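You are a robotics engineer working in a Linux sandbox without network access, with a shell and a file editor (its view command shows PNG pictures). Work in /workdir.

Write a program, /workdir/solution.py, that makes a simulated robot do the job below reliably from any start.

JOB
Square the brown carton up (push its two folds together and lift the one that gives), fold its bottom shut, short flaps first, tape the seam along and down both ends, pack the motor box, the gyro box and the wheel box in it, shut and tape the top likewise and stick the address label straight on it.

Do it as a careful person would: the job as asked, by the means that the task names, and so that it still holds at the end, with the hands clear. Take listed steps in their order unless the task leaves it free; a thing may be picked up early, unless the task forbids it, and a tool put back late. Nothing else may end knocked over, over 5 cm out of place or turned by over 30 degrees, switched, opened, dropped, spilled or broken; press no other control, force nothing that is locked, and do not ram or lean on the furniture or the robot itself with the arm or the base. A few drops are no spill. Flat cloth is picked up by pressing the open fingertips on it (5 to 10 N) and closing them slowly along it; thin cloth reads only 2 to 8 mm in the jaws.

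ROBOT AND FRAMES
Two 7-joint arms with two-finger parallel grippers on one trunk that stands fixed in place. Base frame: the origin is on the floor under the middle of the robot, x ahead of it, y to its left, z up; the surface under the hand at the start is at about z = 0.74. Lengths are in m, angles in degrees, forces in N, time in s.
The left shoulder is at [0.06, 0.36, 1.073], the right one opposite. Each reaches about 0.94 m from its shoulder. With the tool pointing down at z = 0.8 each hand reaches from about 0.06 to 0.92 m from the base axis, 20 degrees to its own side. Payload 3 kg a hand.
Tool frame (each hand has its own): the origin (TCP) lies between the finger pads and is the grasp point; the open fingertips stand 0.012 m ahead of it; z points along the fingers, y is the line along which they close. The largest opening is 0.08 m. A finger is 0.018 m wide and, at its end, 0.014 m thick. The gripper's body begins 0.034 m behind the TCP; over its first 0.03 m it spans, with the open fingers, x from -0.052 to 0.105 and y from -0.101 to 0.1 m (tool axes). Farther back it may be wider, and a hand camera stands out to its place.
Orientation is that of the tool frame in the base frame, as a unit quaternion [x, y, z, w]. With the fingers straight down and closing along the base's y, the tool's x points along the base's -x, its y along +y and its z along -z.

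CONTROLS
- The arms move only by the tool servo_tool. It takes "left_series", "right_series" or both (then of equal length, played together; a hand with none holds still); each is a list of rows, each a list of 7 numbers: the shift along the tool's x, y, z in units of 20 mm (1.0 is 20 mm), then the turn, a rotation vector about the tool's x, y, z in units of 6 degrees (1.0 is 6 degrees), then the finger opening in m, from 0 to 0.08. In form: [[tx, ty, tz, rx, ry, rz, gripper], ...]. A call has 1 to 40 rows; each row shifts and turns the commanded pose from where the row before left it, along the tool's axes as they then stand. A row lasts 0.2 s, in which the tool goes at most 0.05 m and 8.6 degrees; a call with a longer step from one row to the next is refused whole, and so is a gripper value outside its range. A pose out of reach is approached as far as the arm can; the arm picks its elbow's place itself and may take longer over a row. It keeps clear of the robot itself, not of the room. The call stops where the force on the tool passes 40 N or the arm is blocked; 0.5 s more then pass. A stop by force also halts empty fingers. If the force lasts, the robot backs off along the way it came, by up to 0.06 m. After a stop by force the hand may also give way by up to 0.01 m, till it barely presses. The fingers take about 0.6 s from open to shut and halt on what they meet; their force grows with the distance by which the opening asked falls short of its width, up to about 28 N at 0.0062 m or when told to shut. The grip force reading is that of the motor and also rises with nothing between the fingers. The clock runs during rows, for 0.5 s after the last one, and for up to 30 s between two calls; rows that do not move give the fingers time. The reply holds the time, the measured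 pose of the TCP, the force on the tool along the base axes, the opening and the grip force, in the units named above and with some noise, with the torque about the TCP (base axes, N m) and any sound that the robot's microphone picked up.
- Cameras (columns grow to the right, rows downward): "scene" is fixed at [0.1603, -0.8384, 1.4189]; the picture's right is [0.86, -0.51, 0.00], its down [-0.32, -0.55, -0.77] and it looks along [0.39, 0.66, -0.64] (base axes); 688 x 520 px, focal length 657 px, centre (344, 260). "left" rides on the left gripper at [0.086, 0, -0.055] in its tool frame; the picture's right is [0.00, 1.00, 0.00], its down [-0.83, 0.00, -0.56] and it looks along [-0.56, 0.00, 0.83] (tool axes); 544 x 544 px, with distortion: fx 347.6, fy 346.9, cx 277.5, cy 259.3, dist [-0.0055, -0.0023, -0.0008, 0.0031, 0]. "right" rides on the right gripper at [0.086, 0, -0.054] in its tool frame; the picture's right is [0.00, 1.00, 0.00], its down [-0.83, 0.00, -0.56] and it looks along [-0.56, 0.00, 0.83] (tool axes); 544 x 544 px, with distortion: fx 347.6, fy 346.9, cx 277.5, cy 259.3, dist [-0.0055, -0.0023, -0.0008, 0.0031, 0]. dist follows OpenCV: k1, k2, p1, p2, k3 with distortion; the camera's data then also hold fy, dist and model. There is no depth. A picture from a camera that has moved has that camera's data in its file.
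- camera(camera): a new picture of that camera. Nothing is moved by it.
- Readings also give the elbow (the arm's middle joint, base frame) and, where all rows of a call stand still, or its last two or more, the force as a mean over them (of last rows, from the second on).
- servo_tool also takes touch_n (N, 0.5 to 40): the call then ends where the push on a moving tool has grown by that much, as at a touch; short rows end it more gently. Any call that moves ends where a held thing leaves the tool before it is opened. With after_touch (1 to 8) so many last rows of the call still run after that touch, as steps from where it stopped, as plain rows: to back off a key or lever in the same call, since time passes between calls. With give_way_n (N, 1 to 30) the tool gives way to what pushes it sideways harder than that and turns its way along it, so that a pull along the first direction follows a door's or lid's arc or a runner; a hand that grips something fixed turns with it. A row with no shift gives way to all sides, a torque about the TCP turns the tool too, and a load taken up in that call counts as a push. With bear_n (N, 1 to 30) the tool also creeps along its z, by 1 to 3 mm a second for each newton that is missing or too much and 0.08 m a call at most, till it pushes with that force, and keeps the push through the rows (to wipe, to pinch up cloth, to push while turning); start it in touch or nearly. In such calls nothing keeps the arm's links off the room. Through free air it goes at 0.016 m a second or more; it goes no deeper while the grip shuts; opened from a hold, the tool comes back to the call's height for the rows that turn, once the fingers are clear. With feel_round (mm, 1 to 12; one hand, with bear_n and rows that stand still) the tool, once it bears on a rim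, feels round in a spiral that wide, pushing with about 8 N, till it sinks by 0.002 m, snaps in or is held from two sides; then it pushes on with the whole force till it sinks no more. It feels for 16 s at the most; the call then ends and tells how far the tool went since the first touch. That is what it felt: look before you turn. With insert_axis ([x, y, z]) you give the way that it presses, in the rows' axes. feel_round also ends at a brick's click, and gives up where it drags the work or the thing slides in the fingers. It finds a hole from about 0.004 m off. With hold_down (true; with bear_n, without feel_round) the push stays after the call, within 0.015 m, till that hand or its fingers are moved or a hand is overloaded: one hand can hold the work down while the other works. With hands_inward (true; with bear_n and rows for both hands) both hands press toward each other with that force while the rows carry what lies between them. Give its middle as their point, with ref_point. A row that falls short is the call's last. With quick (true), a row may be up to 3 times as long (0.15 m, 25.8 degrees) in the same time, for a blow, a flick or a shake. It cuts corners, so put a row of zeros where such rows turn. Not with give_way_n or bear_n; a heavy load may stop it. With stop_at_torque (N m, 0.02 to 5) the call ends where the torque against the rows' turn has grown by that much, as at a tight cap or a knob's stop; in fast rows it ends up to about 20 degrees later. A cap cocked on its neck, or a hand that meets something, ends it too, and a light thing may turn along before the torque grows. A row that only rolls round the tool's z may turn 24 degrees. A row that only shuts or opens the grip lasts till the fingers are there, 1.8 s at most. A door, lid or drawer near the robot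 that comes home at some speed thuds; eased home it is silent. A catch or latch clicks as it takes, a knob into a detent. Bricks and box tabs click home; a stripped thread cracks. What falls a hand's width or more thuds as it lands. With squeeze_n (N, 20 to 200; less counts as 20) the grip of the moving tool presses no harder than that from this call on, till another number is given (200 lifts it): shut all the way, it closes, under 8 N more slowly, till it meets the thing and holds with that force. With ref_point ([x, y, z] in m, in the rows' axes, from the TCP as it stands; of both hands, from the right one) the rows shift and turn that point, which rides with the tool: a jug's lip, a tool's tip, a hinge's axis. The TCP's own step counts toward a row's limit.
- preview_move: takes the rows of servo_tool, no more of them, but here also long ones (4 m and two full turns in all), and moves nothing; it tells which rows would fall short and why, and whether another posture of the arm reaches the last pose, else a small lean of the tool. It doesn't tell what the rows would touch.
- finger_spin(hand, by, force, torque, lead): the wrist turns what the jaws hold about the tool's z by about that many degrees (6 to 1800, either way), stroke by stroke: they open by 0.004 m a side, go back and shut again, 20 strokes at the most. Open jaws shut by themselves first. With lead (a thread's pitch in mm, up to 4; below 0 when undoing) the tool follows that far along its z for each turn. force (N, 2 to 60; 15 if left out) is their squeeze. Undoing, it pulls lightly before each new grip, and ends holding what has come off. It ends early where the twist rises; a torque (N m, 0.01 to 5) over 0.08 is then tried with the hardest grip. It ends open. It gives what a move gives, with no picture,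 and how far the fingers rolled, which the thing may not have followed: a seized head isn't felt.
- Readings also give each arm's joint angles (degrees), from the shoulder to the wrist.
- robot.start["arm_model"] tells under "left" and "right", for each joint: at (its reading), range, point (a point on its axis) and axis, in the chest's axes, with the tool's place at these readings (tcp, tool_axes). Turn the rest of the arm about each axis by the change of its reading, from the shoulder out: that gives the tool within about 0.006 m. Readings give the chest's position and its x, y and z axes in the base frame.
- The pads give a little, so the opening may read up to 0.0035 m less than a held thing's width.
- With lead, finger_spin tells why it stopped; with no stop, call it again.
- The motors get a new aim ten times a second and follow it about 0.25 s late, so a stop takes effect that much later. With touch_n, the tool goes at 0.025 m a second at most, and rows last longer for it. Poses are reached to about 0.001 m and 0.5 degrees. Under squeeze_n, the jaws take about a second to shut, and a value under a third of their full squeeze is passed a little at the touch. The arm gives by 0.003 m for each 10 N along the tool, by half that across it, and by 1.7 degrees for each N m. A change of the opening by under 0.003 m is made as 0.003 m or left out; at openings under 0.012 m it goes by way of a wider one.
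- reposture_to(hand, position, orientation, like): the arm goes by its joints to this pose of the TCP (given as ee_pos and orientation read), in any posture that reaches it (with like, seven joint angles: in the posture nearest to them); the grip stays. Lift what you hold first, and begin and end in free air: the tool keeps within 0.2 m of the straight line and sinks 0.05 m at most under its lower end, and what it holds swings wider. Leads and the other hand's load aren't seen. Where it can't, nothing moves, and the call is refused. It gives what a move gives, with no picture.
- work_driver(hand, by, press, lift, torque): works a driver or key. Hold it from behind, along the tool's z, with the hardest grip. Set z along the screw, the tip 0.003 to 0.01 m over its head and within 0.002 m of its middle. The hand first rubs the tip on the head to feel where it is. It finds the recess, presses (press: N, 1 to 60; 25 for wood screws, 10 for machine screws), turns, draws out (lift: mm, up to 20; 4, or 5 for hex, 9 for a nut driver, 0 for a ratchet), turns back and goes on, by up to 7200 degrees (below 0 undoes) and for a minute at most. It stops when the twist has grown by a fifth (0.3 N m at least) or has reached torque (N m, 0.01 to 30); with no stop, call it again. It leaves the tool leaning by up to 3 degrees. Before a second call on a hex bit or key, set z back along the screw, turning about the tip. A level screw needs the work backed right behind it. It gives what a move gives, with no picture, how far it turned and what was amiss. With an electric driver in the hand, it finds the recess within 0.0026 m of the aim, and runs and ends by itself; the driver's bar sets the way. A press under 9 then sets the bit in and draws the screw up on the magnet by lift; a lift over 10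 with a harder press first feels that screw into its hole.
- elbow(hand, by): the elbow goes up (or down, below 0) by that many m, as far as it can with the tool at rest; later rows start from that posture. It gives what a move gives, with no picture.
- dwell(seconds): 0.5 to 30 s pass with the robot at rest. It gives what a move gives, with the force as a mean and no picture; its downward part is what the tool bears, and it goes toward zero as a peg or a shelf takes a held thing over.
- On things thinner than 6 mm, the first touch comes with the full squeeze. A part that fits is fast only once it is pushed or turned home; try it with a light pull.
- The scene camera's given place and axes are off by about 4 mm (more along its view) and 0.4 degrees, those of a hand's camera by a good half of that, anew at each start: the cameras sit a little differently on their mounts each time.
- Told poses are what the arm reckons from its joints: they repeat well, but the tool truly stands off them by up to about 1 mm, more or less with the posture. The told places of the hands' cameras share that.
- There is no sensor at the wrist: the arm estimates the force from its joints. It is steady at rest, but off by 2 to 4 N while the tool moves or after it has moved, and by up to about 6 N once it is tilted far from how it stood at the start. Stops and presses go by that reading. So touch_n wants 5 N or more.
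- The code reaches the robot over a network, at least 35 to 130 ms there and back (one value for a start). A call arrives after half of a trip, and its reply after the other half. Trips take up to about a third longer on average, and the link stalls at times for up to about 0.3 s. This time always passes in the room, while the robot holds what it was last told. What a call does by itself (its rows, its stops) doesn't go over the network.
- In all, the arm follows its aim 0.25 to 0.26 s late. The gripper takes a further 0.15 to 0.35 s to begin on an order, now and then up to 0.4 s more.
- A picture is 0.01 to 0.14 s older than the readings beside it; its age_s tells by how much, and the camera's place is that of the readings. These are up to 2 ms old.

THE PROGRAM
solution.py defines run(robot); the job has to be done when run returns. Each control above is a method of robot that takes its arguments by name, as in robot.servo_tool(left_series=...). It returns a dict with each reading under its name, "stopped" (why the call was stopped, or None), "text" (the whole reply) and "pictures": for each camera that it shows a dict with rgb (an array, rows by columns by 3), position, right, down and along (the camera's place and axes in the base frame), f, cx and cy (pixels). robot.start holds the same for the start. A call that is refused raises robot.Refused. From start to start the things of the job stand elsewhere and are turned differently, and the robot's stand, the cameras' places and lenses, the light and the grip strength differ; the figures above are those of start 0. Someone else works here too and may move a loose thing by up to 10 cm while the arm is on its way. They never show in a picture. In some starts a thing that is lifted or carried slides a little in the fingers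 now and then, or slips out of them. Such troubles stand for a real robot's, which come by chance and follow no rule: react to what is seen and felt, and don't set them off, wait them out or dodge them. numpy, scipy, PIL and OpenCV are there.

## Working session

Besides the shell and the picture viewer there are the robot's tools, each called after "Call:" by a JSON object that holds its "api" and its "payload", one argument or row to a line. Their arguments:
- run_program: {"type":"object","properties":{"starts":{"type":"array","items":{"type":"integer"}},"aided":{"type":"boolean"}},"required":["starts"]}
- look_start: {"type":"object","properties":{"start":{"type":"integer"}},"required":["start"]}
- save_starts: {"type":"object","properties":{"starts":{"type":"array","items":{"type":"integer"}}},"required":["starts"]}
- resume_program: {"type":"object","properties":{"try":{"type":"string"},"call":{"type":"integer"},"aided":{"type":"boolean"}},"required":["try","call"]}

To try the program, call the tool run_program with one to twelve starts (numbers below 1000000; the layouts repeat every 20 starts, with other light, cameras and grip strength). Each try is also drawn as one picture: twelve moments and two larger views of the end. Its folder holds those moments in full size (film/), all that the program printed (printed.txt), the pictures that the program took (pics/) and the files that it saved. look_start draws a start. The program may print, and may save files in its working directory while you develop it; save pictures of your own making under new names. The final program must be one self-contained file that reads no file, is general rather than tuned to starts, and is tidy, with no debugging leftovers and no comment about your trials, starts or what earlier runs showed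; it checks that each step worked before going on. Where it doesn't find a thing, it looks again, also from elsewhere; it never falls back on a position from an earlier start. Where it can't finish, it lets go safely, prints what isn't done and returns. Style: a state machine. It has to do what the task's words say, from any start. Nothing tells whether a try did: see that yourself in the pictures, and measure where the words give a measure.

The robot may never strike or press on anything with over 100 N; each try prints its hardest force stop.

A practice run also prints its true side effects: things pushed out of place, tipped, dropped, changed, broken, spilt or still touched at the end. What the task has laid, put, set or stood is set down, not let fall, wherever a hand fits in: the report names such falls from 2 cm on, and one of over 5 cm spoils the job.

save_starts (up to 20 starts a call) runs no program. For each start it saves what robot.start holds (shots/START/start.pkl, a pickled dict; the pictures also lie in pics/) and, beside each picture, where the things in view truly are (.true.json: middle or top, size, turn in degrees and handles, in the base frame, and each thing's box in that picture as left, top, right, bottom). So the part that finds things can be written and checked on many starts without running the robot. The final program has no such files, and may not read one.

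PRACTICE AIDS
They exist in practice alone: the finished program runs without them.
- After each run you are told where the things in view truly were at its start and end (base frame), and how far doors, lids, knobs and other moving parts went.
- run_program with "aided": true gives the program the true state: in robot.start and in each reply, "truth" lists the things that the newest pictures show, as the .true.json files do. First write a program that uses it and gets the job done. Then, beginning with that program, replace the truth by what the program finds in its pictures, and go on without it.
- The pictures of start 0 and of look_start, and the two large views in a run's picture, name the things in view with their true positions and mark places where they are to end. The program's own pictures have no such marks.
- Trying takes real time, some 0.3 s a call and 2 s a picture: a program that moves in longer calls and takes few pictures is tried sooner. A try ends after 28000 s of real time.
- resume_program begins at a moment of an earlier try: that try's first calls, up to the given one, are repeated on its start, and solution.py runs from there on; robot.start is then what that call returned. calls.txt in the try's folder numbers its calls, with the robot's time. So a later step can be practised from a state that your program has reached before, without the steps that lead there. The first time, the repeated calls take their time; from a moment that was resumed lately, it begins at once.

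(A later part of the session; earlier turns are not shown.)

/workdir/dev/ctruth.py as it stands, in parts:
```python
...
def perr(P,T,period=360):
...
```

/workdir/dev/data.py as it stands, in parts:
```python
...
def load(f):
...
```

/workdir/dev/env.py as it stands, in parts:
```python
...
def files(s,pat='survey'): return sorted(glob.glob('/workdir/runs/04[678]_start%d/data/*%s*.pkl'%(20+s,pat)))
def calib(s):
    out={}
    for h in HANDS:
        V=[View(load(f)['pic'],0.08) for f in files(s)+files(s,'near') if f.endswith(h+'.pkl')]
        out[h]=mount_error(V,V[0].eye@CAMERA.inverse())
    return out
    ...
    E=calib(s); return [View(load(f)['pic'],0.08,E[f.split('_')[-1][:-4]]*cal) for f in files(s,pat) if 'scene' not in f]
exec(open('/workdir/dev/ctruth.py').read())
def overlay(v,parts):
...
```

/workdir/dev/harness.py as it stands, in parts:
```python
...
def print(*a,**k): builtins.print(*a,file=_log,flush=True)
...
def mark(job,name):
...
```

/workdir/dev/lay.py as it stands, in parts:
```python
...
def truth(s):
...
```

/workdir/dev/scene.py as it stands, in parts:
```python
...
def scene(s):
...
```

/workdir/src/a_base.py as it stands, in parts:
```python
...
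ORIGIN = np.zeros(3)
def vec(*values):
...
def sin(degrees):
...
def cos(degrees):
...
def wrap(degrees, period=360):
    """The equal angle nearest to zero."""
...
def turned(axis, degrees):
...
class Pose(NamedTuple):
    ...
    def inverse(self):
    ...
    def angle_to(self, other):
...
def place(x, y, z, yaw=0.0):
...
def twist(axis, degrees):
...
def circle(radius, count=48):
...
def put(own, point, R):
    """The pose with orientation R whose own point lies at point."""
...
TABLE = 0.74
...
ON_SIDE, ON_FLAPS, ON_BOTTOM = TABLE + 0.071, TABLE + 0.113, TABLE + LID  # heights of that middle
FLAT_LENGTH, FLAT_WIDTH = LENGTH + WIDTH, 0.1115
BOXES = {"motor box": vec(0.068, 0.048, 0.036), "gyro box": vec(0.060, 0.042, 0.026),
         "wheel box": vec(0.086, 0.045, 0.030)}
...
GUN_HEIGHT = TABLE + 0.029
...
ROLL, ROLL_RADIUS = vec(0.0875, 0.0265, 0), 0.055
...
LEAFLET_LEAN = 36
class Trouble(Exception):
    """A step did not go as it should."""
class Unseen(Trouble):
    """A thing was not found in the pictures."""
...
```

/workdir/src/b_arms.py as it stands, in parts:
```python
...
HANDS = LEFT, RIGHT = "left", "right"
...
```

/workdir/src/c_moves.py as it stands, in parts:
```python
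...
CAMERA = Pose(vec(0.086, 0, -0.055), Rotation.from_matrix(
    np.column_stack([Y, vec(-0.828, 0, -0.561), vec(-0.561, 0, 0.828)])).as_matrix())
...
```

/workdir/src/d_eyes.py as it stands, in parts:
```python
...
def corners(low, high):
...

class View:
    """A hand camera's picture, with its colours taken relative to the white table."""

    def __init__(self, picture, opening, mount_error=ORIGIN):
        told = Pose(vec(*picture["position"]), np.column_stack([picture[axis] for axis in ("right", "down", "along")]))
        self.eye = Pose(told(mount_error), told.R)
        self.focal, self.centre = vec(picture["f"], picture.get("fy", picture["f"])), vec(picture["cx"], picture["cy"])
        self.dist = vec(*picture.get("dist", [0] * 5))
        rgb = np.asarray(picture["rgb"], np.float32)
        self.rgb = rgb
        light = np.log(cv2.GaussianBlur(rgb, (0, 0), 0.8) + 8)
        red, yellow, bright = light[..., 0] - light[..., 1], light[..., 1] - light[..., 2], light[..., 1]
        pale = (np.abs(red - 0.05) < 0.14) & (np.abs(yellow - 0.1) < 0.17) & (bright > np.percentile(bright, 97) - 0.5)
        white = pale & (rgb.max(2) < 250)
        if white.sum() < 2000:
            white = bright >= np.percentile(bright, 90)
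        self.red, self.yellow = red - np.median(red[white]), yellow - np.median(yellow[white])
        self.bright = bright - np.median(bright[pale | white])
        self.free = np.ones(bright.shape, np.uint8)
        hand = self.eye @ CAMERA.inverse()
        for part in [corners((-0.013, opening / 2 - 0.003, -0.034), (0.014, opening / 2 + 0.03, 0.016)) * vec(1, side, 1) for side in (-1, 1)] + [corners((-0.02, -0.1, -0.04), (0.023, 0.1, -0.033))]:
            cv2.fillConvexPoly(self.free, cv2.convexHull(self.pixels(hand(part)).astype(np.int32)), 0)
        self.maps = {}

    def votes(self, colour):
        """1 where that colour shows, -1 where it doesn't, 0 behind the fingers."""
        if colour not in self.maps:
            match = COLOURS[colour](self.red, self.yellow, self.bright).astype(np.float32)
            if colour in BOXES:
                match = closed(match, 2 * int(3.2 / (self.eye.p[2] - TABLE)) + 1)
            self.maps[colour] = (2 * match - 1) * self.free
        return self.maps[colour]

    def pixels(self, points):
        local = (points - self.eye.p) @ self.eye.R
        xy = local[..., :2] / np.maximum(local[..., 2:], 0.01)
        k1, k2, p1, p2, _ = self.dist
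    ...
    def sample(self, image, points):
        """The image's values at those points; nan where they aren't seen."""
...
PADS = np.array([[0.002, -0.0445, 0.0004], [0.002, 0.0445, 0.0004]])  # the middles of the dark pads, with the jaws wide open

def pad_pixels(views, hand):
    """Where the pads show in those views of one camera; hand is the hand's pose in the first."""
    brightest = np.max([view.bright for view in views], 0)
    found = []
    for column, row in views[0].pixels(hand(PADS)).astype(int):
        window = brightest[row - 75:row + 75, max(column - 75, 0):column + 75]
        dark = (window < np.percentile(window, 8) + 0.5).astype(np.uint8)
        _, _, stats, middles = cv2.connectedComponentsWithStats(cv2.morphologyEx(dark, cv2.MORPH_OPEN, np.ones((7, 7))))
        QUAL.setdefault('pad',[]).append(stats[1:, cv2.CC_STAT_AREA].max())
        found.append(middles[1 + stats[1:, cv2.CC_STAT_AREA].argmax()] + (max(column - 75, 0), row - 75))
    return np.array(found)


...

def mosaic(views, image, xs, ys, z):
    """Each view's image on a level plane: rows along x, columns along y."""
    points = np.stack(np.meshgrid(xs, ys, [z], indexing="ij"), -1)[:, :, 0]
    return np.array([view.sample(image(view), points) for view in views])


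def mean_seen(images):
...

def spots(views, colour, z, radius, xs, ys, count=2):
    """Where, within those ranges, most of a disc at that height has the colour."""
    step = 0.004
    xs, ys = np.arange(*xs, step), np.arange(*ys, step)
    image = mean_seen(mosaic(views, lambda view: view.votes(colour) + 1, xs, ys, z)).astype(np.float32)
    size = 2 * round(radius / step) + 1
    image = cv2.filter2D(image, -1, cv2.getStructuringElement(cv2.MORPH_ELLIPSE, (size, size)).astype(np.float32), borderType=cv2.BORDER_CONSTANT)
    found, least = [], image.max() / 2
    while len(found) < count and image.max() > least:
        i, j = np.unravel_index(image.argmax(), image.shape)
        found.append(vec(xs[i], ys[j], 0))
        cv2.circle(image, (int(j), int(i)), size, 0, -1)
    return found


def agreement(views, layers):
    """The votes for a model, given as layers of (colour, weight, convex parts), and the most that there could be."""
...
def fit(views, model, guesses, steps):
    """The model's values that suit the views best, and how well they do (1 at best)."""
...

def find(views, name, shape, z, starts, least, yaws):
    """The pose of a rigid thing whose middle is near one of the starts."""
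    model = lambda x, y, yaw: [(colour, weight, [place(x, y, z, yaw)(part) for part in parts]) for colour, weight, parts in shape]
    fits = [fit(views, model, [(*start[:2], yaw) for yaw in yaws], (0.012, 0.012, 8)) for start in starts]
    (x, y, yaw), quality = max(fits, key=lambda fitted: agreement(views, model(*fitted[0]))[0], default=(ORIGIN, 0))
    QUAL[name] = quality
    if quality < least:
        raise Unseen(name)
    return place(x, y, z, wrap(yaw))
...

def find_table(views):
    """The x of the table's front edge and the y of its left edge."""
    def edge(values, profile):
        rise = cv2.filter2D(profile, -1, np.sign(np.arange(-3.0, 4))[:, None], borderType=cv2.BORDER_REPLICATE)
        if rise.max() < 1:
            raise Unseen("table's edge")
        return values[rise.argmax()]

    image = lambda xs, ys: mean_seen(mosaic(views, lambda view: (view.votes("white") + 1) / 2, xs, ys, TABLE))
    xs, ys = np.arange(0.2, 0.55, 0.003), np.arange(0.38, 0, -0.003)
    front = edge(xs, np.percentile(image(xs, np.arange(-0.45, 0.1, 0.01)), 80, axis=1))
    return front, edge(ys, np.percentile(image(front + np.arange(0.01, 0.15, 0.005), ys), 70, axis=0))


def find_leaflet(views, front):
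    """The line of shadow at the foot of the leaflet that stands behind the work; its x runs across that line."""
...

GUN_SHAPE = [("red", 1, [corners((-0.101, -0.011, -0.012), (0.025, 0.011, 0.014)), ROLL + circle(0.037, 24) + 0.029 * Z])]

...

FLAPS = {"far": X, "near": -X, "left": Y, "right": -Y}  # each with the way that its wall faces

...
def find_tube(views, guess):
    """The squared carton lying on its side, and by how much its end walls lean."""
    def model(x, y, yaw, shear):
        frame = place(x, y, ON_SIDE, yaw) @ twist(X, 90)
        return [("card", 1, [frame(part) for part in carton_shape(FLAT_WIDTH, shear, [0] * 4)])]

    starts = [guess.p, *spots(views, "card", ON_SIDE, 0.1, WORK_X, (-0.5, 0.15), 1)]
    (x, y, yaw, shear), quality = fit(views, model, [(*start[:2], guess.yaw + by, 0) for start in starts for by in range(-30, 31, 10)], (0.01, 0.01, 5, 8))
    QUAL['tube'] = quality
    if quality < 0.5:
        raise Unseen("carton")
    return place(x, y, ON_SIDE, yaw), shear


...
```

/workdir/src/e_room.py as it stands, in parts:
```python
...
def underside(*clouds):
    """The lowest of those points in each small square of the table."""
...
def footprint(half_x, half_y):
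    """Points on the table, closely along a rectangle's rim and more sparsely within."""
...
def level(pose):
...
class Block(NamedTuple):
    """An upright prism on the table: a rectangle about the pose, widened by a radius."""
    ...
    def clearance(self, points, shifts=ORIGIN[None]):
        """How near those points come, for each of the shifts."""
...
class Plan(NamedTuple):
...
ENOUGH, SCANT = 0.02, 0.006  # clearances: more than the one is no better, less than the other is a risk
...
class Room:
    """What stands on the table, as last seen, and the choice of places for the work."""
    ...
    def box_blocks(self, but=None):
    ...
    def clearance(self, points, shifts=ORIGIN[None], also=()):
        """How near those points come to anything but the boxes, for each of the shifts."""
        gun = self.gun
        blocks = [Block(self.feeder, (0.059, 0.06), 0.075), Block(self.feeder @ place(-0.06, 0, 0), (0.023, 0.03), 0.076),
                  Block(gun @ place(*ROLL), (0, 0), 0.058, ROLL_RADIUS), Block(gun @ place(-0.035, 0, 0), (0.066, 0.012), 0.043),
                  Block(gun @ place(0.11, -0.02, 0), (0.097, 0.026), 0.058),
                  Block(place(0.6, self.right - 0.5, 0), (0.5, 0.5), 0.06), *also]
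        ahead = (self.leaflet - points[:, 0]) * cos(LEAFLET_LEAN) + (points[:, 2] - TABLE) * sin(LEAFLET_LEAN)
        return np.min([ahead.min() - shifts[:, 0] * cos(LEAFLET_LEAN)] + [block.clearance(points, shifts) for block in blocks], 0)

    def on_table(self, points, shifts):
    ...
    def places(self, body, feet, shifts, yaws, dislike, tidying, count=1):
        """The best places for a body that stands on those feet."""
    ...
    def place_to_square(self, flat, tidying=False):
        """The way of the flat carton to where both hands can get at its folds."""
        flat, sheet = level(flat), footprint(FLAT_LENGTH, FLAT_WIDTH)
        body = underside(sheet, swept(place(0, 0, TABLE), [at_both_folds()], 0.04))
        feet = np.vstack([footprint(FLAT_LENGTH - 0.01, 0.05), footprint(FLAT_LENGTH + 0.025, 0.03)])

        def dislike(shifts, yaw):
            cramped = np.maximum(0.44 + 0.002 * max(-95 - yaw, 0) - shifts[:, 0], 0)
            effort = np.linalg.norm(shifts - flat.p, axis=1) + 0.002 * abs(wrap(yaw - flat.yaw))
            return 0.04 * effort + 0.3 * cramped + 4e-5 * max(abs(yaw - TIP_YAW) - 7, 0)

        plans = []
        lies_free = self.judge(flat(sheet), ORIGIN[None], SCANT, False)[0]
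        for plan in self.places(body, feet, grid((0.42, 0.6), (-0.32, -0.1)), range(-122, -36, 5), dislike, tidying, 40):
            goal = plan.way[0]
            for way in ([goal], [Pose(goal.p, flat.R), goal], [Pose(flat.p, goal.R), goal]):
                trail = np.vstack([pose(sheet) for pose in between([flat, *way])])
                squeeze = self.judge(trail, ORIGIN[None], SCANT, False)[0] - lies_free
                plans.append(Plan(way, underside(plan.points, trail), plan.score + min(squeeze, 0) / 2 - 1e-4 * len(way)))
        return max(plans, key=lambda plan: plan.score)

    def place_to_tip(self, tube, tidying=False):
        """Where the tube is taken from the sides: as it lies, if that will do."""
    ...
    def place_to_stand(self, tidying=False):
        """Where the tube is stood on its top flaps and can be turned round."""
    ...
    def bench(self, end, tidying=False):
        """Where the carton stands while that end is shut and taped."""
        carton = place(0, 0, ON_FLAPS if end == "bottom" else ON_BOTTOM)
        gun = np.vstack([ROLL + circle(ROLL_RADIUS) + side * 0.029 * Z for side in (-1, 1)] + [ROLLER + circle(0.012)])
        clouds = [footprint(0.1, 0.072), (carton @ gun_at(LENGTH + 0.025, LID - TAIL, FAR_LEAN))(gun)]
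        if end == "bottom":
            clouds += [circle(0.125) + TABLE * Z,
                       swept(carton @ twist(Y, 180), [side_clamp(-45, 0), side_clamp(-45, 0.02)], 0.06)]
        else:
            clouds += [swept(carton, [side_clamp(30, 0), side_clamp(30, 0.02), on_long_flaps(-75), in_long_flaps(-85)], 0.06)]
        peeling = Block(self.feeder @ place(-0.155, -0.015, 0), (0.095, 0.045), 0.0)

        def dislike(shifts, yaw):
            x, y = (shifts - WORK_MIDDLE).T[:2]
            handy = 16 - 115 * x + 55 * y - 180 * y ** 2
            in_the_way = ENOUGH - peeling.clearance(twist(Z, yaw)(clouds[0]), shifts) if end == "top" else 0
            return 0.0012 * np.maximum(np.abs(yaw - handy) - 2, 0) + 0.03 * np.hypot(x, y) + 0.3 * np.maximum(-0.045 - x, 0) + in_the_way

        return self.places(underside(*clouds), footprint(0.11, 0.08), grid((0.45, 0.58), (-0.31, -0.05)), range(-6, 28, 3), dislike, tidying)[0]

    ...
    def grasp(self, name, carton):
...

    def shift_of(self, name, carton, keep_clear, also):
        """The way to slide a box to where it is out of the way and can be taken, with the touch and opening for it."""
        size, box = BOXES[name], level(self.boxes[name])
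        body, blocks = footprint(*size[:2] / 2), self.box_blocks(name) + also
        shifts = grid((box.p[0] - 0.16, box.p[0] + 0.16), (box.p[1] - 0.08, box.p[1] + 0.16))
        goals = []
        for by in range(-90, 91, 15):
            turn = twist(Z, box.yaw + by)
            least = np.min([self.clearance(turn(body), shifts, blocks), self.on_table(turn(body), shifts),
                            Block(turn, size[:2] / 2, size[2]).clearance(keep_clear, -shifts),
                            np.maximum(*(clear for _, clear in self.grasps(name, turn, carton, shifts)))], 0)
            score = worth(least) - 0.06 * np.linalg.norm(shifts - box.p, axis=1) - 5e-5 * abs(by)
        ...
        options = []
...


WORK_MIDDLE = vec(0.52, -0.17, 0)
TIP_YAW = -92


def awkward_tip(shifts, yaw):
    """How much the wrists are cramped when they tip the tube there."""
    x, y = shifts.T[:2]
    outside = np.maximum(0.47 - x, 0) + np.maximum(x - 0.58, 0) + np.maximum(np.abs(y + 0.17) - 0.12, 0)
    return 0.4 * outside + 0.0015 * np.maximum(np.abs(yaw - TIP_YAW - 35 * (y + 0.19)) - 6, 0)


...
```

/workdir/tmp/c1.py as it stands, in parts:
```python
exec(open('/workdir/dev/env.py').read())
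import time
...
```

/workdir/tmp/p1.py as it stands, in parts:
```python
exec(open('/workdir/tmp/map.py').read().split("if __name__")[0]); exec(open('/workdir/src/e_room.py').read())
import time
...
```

View /workdir/tmp/m.png

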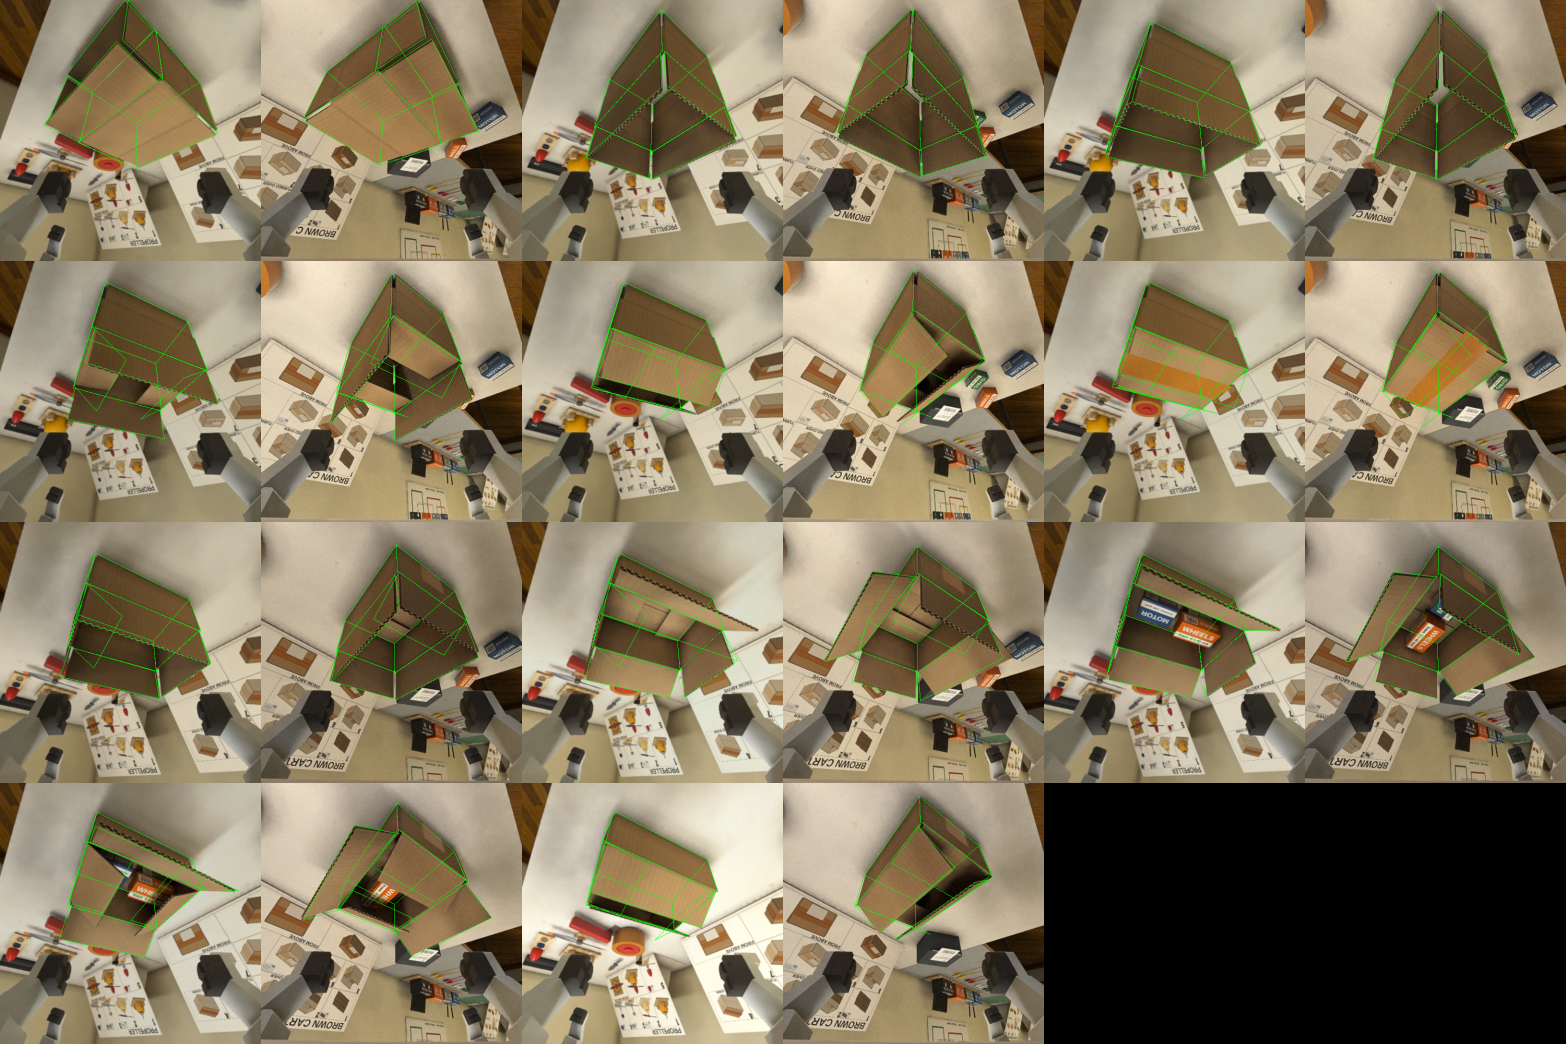

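```bash
cd /workdir; cp -r src src_old1; python3 - <<'E'
s=open('src/d_eyes.py').read()
a=s.index('class View:'); b=s.index('    def votes(')
s=s[:a]+'''class View:
    """A hand camera's picture, with its colours taken relative to the white table."""

    def __init__(self, picture, hand, opening):
        self.hand = hand
        self.eye = Pose(vec(*picture["position"]), np.column_stack([picture[axis] for axis in ("right", "down", "along")]))
        self.focal, self.centre = vec(picture["f"], picture.get("fy", picture["f"])), vec(picture["cx"], picture["cy"])
        self.dist = vec(*picture.get("dist", [0] * 5))
        rgb = np.asarray(picture["rgb"], np.float32)
        self.rgb = rgb
        light = np.log(cv2.GaussianBlur(rgb, (0, 0), 0.8) + 8)
        red, yellow, bright = light[..., 0] - light[..., 1], light[..., 1] - light[..., 2], light[..., 1]
        pale = (np.abs(red - 0.05) < 0.14) & (np.abs(yellow - 0.1) < 0.17) & (bright > np.percentile(bright, 97) - 0.5)
        white = pale & (rgb.max(2) < 250)
        if white.sum() < 2000:
            white = bright >= np.percentile(bright, 90)
        self.red, self.yellow = red - np.median(red[white]), yellow - np.median(yellow[white])
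        self.bright = bright - np.median(bright[pale | white])
        self.free = np.ones(bright.shape, np.uint8)
        finger = corners((-0.013, opening / 2 - 0.003, -0.034), (0.014, opening / 2 + 0.03, 0.016))
        for part in (finger, finger * vec(1, -1, 1), corners((-0.02, -0.1, -0.04), (0.023, 0.1, -0.033))):
            cv2.fillConvexPoly(self.free, cv2.convexHull(self.pixels(hand(part)).astype(np.int32)), 0)
        self.maps = {}

    def correct(self, mount_error):
        self.eye = Pose(self.eye(mount_error), self.eye.R)
        return self

'''+s[b:]
a=s.index('def pad_pixels'); b=s.index('def mosaic(')
s=s[:a]+'''def find_mount_error(views):
    """How far a camera sits from its told place, in its own axes, by where its views show the pads."""
    view, brightest = views[0], np.max([view.bright for view in views], 0)
    pads, seen = view.hand(PADS), []
    for corner in np.maximum(view.pixels(pads).astype(int) - 75, 0):
        window = brightest[corner[1]:corner[1] + 150, corner[0]:corner[0] + 150]
        dark = cv2.morphologyEx((window < np.percentile(window, 8) + 0.5).astype(np.uint8), cv2.MORPH_OPEN, np.ones((7, 7)))
        _, _, stats, middles = cv2.connectedComponentsWithStats(dark)
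        seen.append(corner + middles[1 + stats[1:, cv2.CC_STAT_AREA].argmax()])
    error = least_squares(lambda shift: (view.pixels(pads - view.eye.R @ shift) - seen).ravel(), ORIGIN, x_scale=0.001).x
    return error if np.linalg.norm(error) < 0.012 else ORIGIN


'''+s[b:]
a=s.index('def find(views'); b=s.index('def find_table(')
s=s[:a]+'''class Shape(NamedTuple):
    """How a rigid thing looks, in its own frame."""
    name: str
    height: float  # of its frame
    layers: list
    mark: np.ndarray  # the middle of a patch in the first layer's colour
    radius: float  # of that patch
    least: float  # agreement by which it counts as found
    period: int = 360


LABEL = corners((-0.045, -0.03, 0), (0.045, 0.03, 0))
LABEL_ON_FEEDER = place(-0.038, 0, 0)

FLAT = Shape("carton", TABLE, [("card", 1, [corners((-FLAT_LENGTH, -FLAT_WIDTH, 0.002), (FLAT_LENGTH, FLAT_WIDTH, 0.009))])],
             0.01 * Z, 0.12, 0.7, 180)
GUN = Shape("tape gun", GUN_HEIGHT,
            [("red", 1, [corners((-0.101, -0.011, -0.012), (0.025, 0.011, 0.014)), ROLL + circle(0.037, 24) + 0.029 * Z])],
            ROLL + 0.029 * Z, 0.037, 0.5)
FEEDER = Shape("label feeder", TABLE + 0.075,
               [("dark", 1, [corners((-0.059, -0.06, -0.075), (0.059, 0.06, 0)), LABEL_ON_FEEDER(LABEL)]),
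                ("dark", -2, [LABEL_ON_FEEDER(LABEL)])], -0.025 * Z, 0.06, 0.4)


def box_shape(name, floor=TABLE):
    half = BOXES[name] / 2
    return Shape(name, floor + half[2], [(name, 1, [corners(-half, half)])], half * Z, 0.03, 0.15, 180)


def fit_shape(views, shape, marks, yaws):
    """The pose of the thing, whose mark is near one of those points."""
    def pose(x, y, yaw):
        return put(shape.mark, vec(x, y, shape.height + shape.mark[2]), turned(Z, wrap(yaw)))

    def model(*values):
        frame = pose(*values)
        return [(colour, weight, [frame(part) for part in parts]) for colour, weight, parts in shape.layers]

    fits = [fit(views, model, [(*mark[:2], yaw) for yaw in yaws], (0.012, 0.012, 8)) for mark in marks]
    values, quality = max(fits, key=lambda fitted: agreement(views, model(*fitted[0]))[0], default=(ORIGIN, 0))
    QUAL[shape.name] = quality
    if quality < shape.least:
        raise Unseen(shape.name)
    return pose(*values)
QUAL={}


def find(views, shape, xs, ys):
    """The pose of the thing, wherever within those ranges it is."""
    marks = spots(views, shape.layers[0][0], shape.height + shape.mark[2], shape.radius, xs, ys)
    return fit_shape(views, shape, marks, range(0, shape.period, 6))


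def find_near(views, shape, pose, within=0.13):
    x, y, _ = pose(shape.mark)
    return find(views, shape, (x - within, x + within), (y - within, y + within))


def find_again(views, shape, pose):
    """The pose of the thing from close by; it has to be about where it was."""
    found = fit_shape(views, shape, [pose(shape.mark)], [pose.yaw])
    if np.linalg.norm((found.p - pose.p)[:2]) > 0.012 or found.angle_to(pose) > 10:
        raise Trouble(f"the {shape.name} has moved")
    return found


WORK_X, WORK_Y = (0.2, 0.9), (-0.55, 0.15)


def find_flat(views):
    """The flat carton, its x toward the fold that is farther from the slits in its upper layer."""
    flat = find(views, FLAT, WORK_X, WORK_Y)

    def slit(pose):
        points = np.stack(np.meshgrid(np.linspace(-0.04, -0.021, 20), np.r_[-0.1:-0.055:10j, 0.055:0.1:10j], [0.01]), -1)[:, :, 0]
        profiles = np.array([view.sample(view.bright, pose(points)) for view in views])
        return mean_seen((profiles.max(2) - profiles.min(2)).ravel())

    QUAL['slit']=sorted(float(slit(p)) for p in (flat, flat @ twist(Z, 180)))
    return max((flat, flat @ twist(Z, 180)), key=slit) @ place(-0.003, 0, 0)


'''+s[b:]
a=s.index('GUN_SHAPE ='); b=s.index('FLAPS = {')
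s=s[:a]+s[b:]
s=s.replace('WORK_X, (-0.5, 0.15), 1)','WORK_X, WORK_Y, 1)').replace('radius, xs, ys, count=2)','radius, xs, ys, count=3)')
open('src/d_eyes.py','w').write(s)

s=open('src/e_room.py').read()
s=s.replace('''        ahead = (self.leaflet - points[:, 0]) * cos(LEAFLET_LEAN) + (points[:, 2] - TABLE) * sin(LEAFLET_LEAN)
        return np.min([ahead.min() - shifts[:, 0] * cos(LEAFLET_LEAN)] + [block.clearance(points, shifts) for block in blocks], 0)
''','''        facing = self.leaflet.R @ vec(-cos(LEAFLET_LEAN), 0, sin(LEAFLET_LEAN))
        ahead = ((points - self.leaflet.p) @ facing).min() + shifts @ facing
        return np.min([ahead] + [block.clearance(points, shifts) for block in blocks], 0)
''')
s=s.replace('''        plans = []
        lies_free = self.judge''','''        here, = self.places(body, feet, flat.p[None], [flat.yaw], dislike, tidying)
        plans = [Plan([], here.points, here.score + 0.002)] if -124 < flat.yaw < -36 else []
        lies_free = self.judge''')
s=s.replace('''            cramped = np.maximum(0.44 + 0.002 * max(-95 - yaw, 0) - shifts[:, 0], 0)
''','''            x, y = shifts.T[:2]
            cramped = np.maximum(0.44 + 0.002 * max(-95 - yaw, 0) - x, 0) + np.maximum(x - 0.6, 0) + np.maximum(np.abs(y + 0.21) - 0.11, 0)
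''')
s=s.replace('''        peeling = Block(self.feeder @ place(-0.155, -0.015, 0), (0.095, 0.045), 0.0)
''','''        hand_work = [Block(self.gun, (0.04, 0.102), 0.0)]
        if end == "top":
            hand_work.append(Block(self.feeder @ place(-0.155, -0.015, 0), (0.095, 0.045), 0.0))
''')
s=s.replace('''in_the_way = ENOUGH - peeling.clearance(twist(Z, yaw)(clouds[0]), shifts) if end == "top" else 0''','''in_the_way = sum(ENOUGH - block.clearance(twist(Z, yaw)(clouds[0]), shifts) for block in hand_work)''')
s=s.replace('''    def shift_of(self''','''    def box_in_the_way(self, flat):
        """A box that would hinder the work or cannot be taken where it lies, and how to shift it."""
        square = self.place_to_square(flat, True)
        later = [self.place_to_tip([flat, *square.way][-1] @ TUBE_ON_FLAT, True), self.place_to_stand(True),
                 self.bench("bottom", True), self.bench("top", True)]
        needed, carton = np.vstack([plan.points for plan in later]), later[-1].way[0]
        sheet = level(flat)(footprint(FLAT_LENGTH, FLAT_WIDTH))
        for name, block in zip(self.boxes, self.box_blocks()):
            if (min(block.clearance(needed)[0], self.grasp(name, carton)[1] + 0.002) < SCANT
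                    or block.clearance(square.points)[0] < min(SCANT, block.clearance(sheet)[0] - 0.002)):
                return name, *self.shift_of(name, carton, underside(needed, square.points), Block(flat, (FLAT_LENGTH, FLAT_WIDTH), 0.011))
        return None

    def shift_of(self''')
s=s.replace("keep_clear, also):","keep_clear, obstacle):").replace("self.box_blocks(name) + also","self.box_blocks(name) + [obstacle]")
s=s.replace("TIP_YAW = -92\n","TIP_YAW = -92\nTUBE_ON_FLAT = place(-0.03, 0, ON_SIDE - TABLE)\n")
open('src/e_room.py','w').write(s)

s=open('dev/env.py').read()
a=s.index('def calib'); b=s.index("exec(open('/workdir/dev/ctruth")
s=s[:a]+'''def view(d):
    if isinstance(d,str): d=load(d)
    p=d['pic']; H=Pose(*d['hand']) if 'hand' in d else Pose(vec(*p['position']),np.column_stack([p[a] for a in('right','down','along')]))@CAMERA.inverse()
    v=View(p,H,d.get('gap',0.08)); v.T=d['T']; v.cam=d['cam']; return v
def views(s,pat='survey'):
    E={h:find_mount_error([view(f) for f in files(s)+files(s,'near') if f.endswith(h+'.pkl')]) for h in HANDS}
    return [v.correct(E[v.cam]) for v in [view(f) for f in files(s,pat) if 'scene' not in f]]
'''+s[b:]
open('dev/env.py','w').write(s)
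E
cat > tmp/v3.py <<'E'
exec(open('/workdir/dev/env.py').read())
import time
from multiprocessing import Pool
def one(s):
    d=scene(s); V=views(s); t=time.time(); f,l=find_table(V); flat=find_flat(V)
    R=Room(f,l,find_leaflet(V,f),find(V,GUN,WORK_X,(-0.7,-0.2)),find(V,FEEDER,WORK_X,(-0.25,0.35)),{n:find(V,box_shape(n),WORK_X,(-0.3,0.35)) for n in BOXES})
    o='%2d z%.3f '%(s,truth(s)['C']['centre'][2])+'|'.join([perr(flat,d['flat']),perr(R.gun,d['gun']),perr(R.feeder@LABEL_ON_FEEDER,d['label'])])+' %.0fs '%(time.time()-t); t=time.time()
    for k in range(5):
        b=R.box_in_the_way(flat)
        if not b: break
        R.boxes[b[0]]=b[1][-1]; o+=' %s(%.0f,%.0f)'%(b[0][0],1e3*np.linalg.norm(b[1][1].p-b[1][0].p),b[1][0].angle_to(b[1][1]))
    sq=R.place_to_square(flat); F=[flat,*sq.way][-1]; tube=F@TUBE_ON_FLAT; tip=R.place_to_tip(tube).way[0]
    o+=' drag%d %.0f/%.0f tube %.0f/%.0f'%(len(sq.way),1e3*np.linalg.norm((F.p-flat.p)[:2]),F.angle_to(flat),1e3*np.linalg.norm((tip.p-tube.p)[:2]),tip.angle_to(tube))
    for p in(R.place_to_stand(),R.bench('bottom'),R.bench('top')): o+=' | %.2f %.2f %.0f c%.0f'%(*p.way[0].p[:2],p.way[0].yaw,1e3*R.clearance(p.points,also=R.box_blocks())[0])
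    return o+' %.0fs'%(time.time()-t)
if __name__=='__main__': print('\n'.join(Pool(2).map(one,range(20))))
E
OMP_NUM_THREADS=1 python3 tmp/v3.py
```

```text
 0 z0.742  -1.3   1.4   0.5|  2.8  -0.4   0.7|  0.5   1.0  -0.5 1s  w(73,15) drag1 42/33 tube 38/21 | 0.58 -0.29 -98 c13 | 0.49 -0.24 15 c20 | 0.46 -0.26 18 c20 6s
 1 z0.742  -1.7  -2.4  -0.6| -1.5  -0.1   0.0|  0.3  -1.3  -1.0 1s  w(0,30) drag1 67/35 tube 44/55 | 0.58 -0.29 -98 c7 | 0.49 -0.25 15 c20 | 0.47 -0.28 15 c20 7s
 2 z0.742   0.7   1.2   0.5|  2.1  -0.3   0.5|  0.8  -0.3   0.0 1s  drag2 92/23 tube 10/16 | 0.52 -0.12 -86 c20 | 0.51 -0.10 21 c20 | 0.49 -0.14 9 c18 3s
 3 z0.742  -1.0   0.7   0.1|  3.4   1.7   0.6| -1.4  -0.7   0.8 1s  w(0,30) drag1 80/64 tube 42/45 | 0.51 -0.29 -98 c20 | 0.50 -0.21 15 c20 | 0.45 -0.23 21 c20 7s
 4 z0.742  -1.0   0.1  -0.2| -1.0   2.4   0.3|  3.2  -1.4  -0.1 1s  w(128,15) drag1 88/40 tube 6/49 | 0.54 -0.15 -86 c20 | 0.55 -0.17 12 c20 | 0.55 -0.17 12 c20 8s
 5 z0.742   0.0  -1.5   0.1|  0.5   2.0   0.6| -0.7  -1.9  -0.5 1s  w(10,30) drag1 66/12 tube 102/10 | 0.58 -0.19 -98 c19 | 0.50 -0.14 18 c20 | 0.51 -0.15 18 c20 6s
 6 z0.742   0.5   0.6  -0.0|  2.8   0.7   0.4| -1.6  -2.0  -0.1 1s  m(100,0) w(0,30) drag1 22/3 tube 0/0 | 0.58 -0.20 -92 c20 | 0.52 -0.17 15 c20 | 0.52 -0.17 15 c20 9s
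 7 z0.742  -0.0  -1.6   0.6|  1.3  -2.5   0.7| -0.9  -1.9  -0.1 1s  drag1 8/4 tube 23/61 | 0.52 -0.18 -92 c20 | 0.52 -0.15 18 c20 | 0.52 -0.16 18 c20 3s
 8 z0.742  -0.9  -1.4  -0.1|  2.9  -0.4   0.9| -1.4  -0.4   0.4 1s  m(82,60) drag2 89/13 tube 2/15 | 0.50 -0.19 -86 c20 | 0.53 -0.18 15 c20 | 0.50 -0.21 18 c20 7s
 9 z0.742  -0.8  -1.1  -0.0|  1.2  -0.4   0.2| -3.5   0.5  -1.6 1s  w(51,75) drag1 40/25 tube 36/15 | 0.54 -0.11 -92 c20 | 0.52 -0.05 21 c20 | 0.49 -0.06 24 c20 7s
10 z0.742   0.2   0.3  -0.1|  0.3   0.0   0.2|  0.2  -1.3   0.0 1s  m(36,0) m(22,15) drag1 95/38 tube 71/30 | 0.54 -0.19 -98 c15 | 0.52 -0.17 18 c20 | 0.48 -0.17 21 c20 11s
11 z0.742   0.4  -2.1  -0.1| -1.7  -1.4   0.7| -2.2  -1.0  -0.2 1s  m(61,0) drag1 34/23 tube 50/25 | 0.51 -0.21 -98 c20 | 0.50 -0.19 18 c20 | 0.51 -0.20 15 c20 6s
12 z0.742   0.3  -0.7  -0.0|  2.3  -0.3   0.8|  1.8  -0.2   0.3 1s  m(156,0) w(28,45) drag1 47/17 tube 47/15 | 0.58 -0.23 -98 c20 | 0.52 -0.17 15 c20 | 0.51 -0.18 18 c20 10s
13 z0.742   1.4  -0.3  -0.1| -0.5  -0.7   0.5| -0.2  -0.7  -0.2 1s  m(45,45) w(22,0) drag1 37/20 tube 0/0 | 0.54 -0.23 -98 c20 | 0.52 -0.17 15 c20 | 0.48 -0.17 21 c20 10s
14 z0.742  -0.4  -1.0  -0.4|  0.3  -1.8   0.4| -1.8  -0.2  -0.8 1s  w(40,0) drag1 36/74 tube 40/55 | 0.53 -0.16 -92 c20 | 0.53 -0.14 18 c20 | 0.49 -0.11 24 c20 7s
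15 z0.742   0.4  -3.4   0.0|  0.3  -2.9   0.8| -3.1   0.2  -0.6 1s  w(20,45) drag1 133/51 tube 68/55 | 0.51 -0.19 -98 c20 | 0.52 -0.17 18 c20 | 0.47 -0.17 21 c20 7s
16 z0.742  -0.7  -2.4  -0.6|  2.7  -2.3   0.9|  0.5  -0.5  -0.8 1s  m(36,0) w(73,60) drag1 41/35 tube 82/61 | 0.56 -0.19 -98 c20 | 0.52 -0.14 18 c20 | 0.51 -0.15 18 c20 10s
17 z0.742   1.1  -0.6   0.1|  2.6  -1.4   0.5| -0.2  -2.0   0.4 1s  m(161,45) g(14,30) drag1 49/37 tube 20/40 | 0.51 -0.17 -86 c20 | 0.52 -0.15 18 c20 | 0.55 -0.16 12 c20 10s
18 z0.742   2.8   0.8   0.2|  2.3  -3.6   1.0| -1.5  -2.3   0.3 1s  drag1 5/9 tube 62/9 | 0.58 -0.29 -98 c18 | 0.52 -0.17 15 c20 | 0.51 -0.22 15 c20 3s
19 z0.742  -0.1  -2.5  -0.1|  2.9  -2.4   0.9| -0.5  -1.2   0.3 1s  m(85,15) w(0,15) drag2 141/50 tube 71/14 | 0.55 -0.18 -92 c11 | 0.47 -0.14 24 c18 | 0.46 -0.16 24 c12 11s
```

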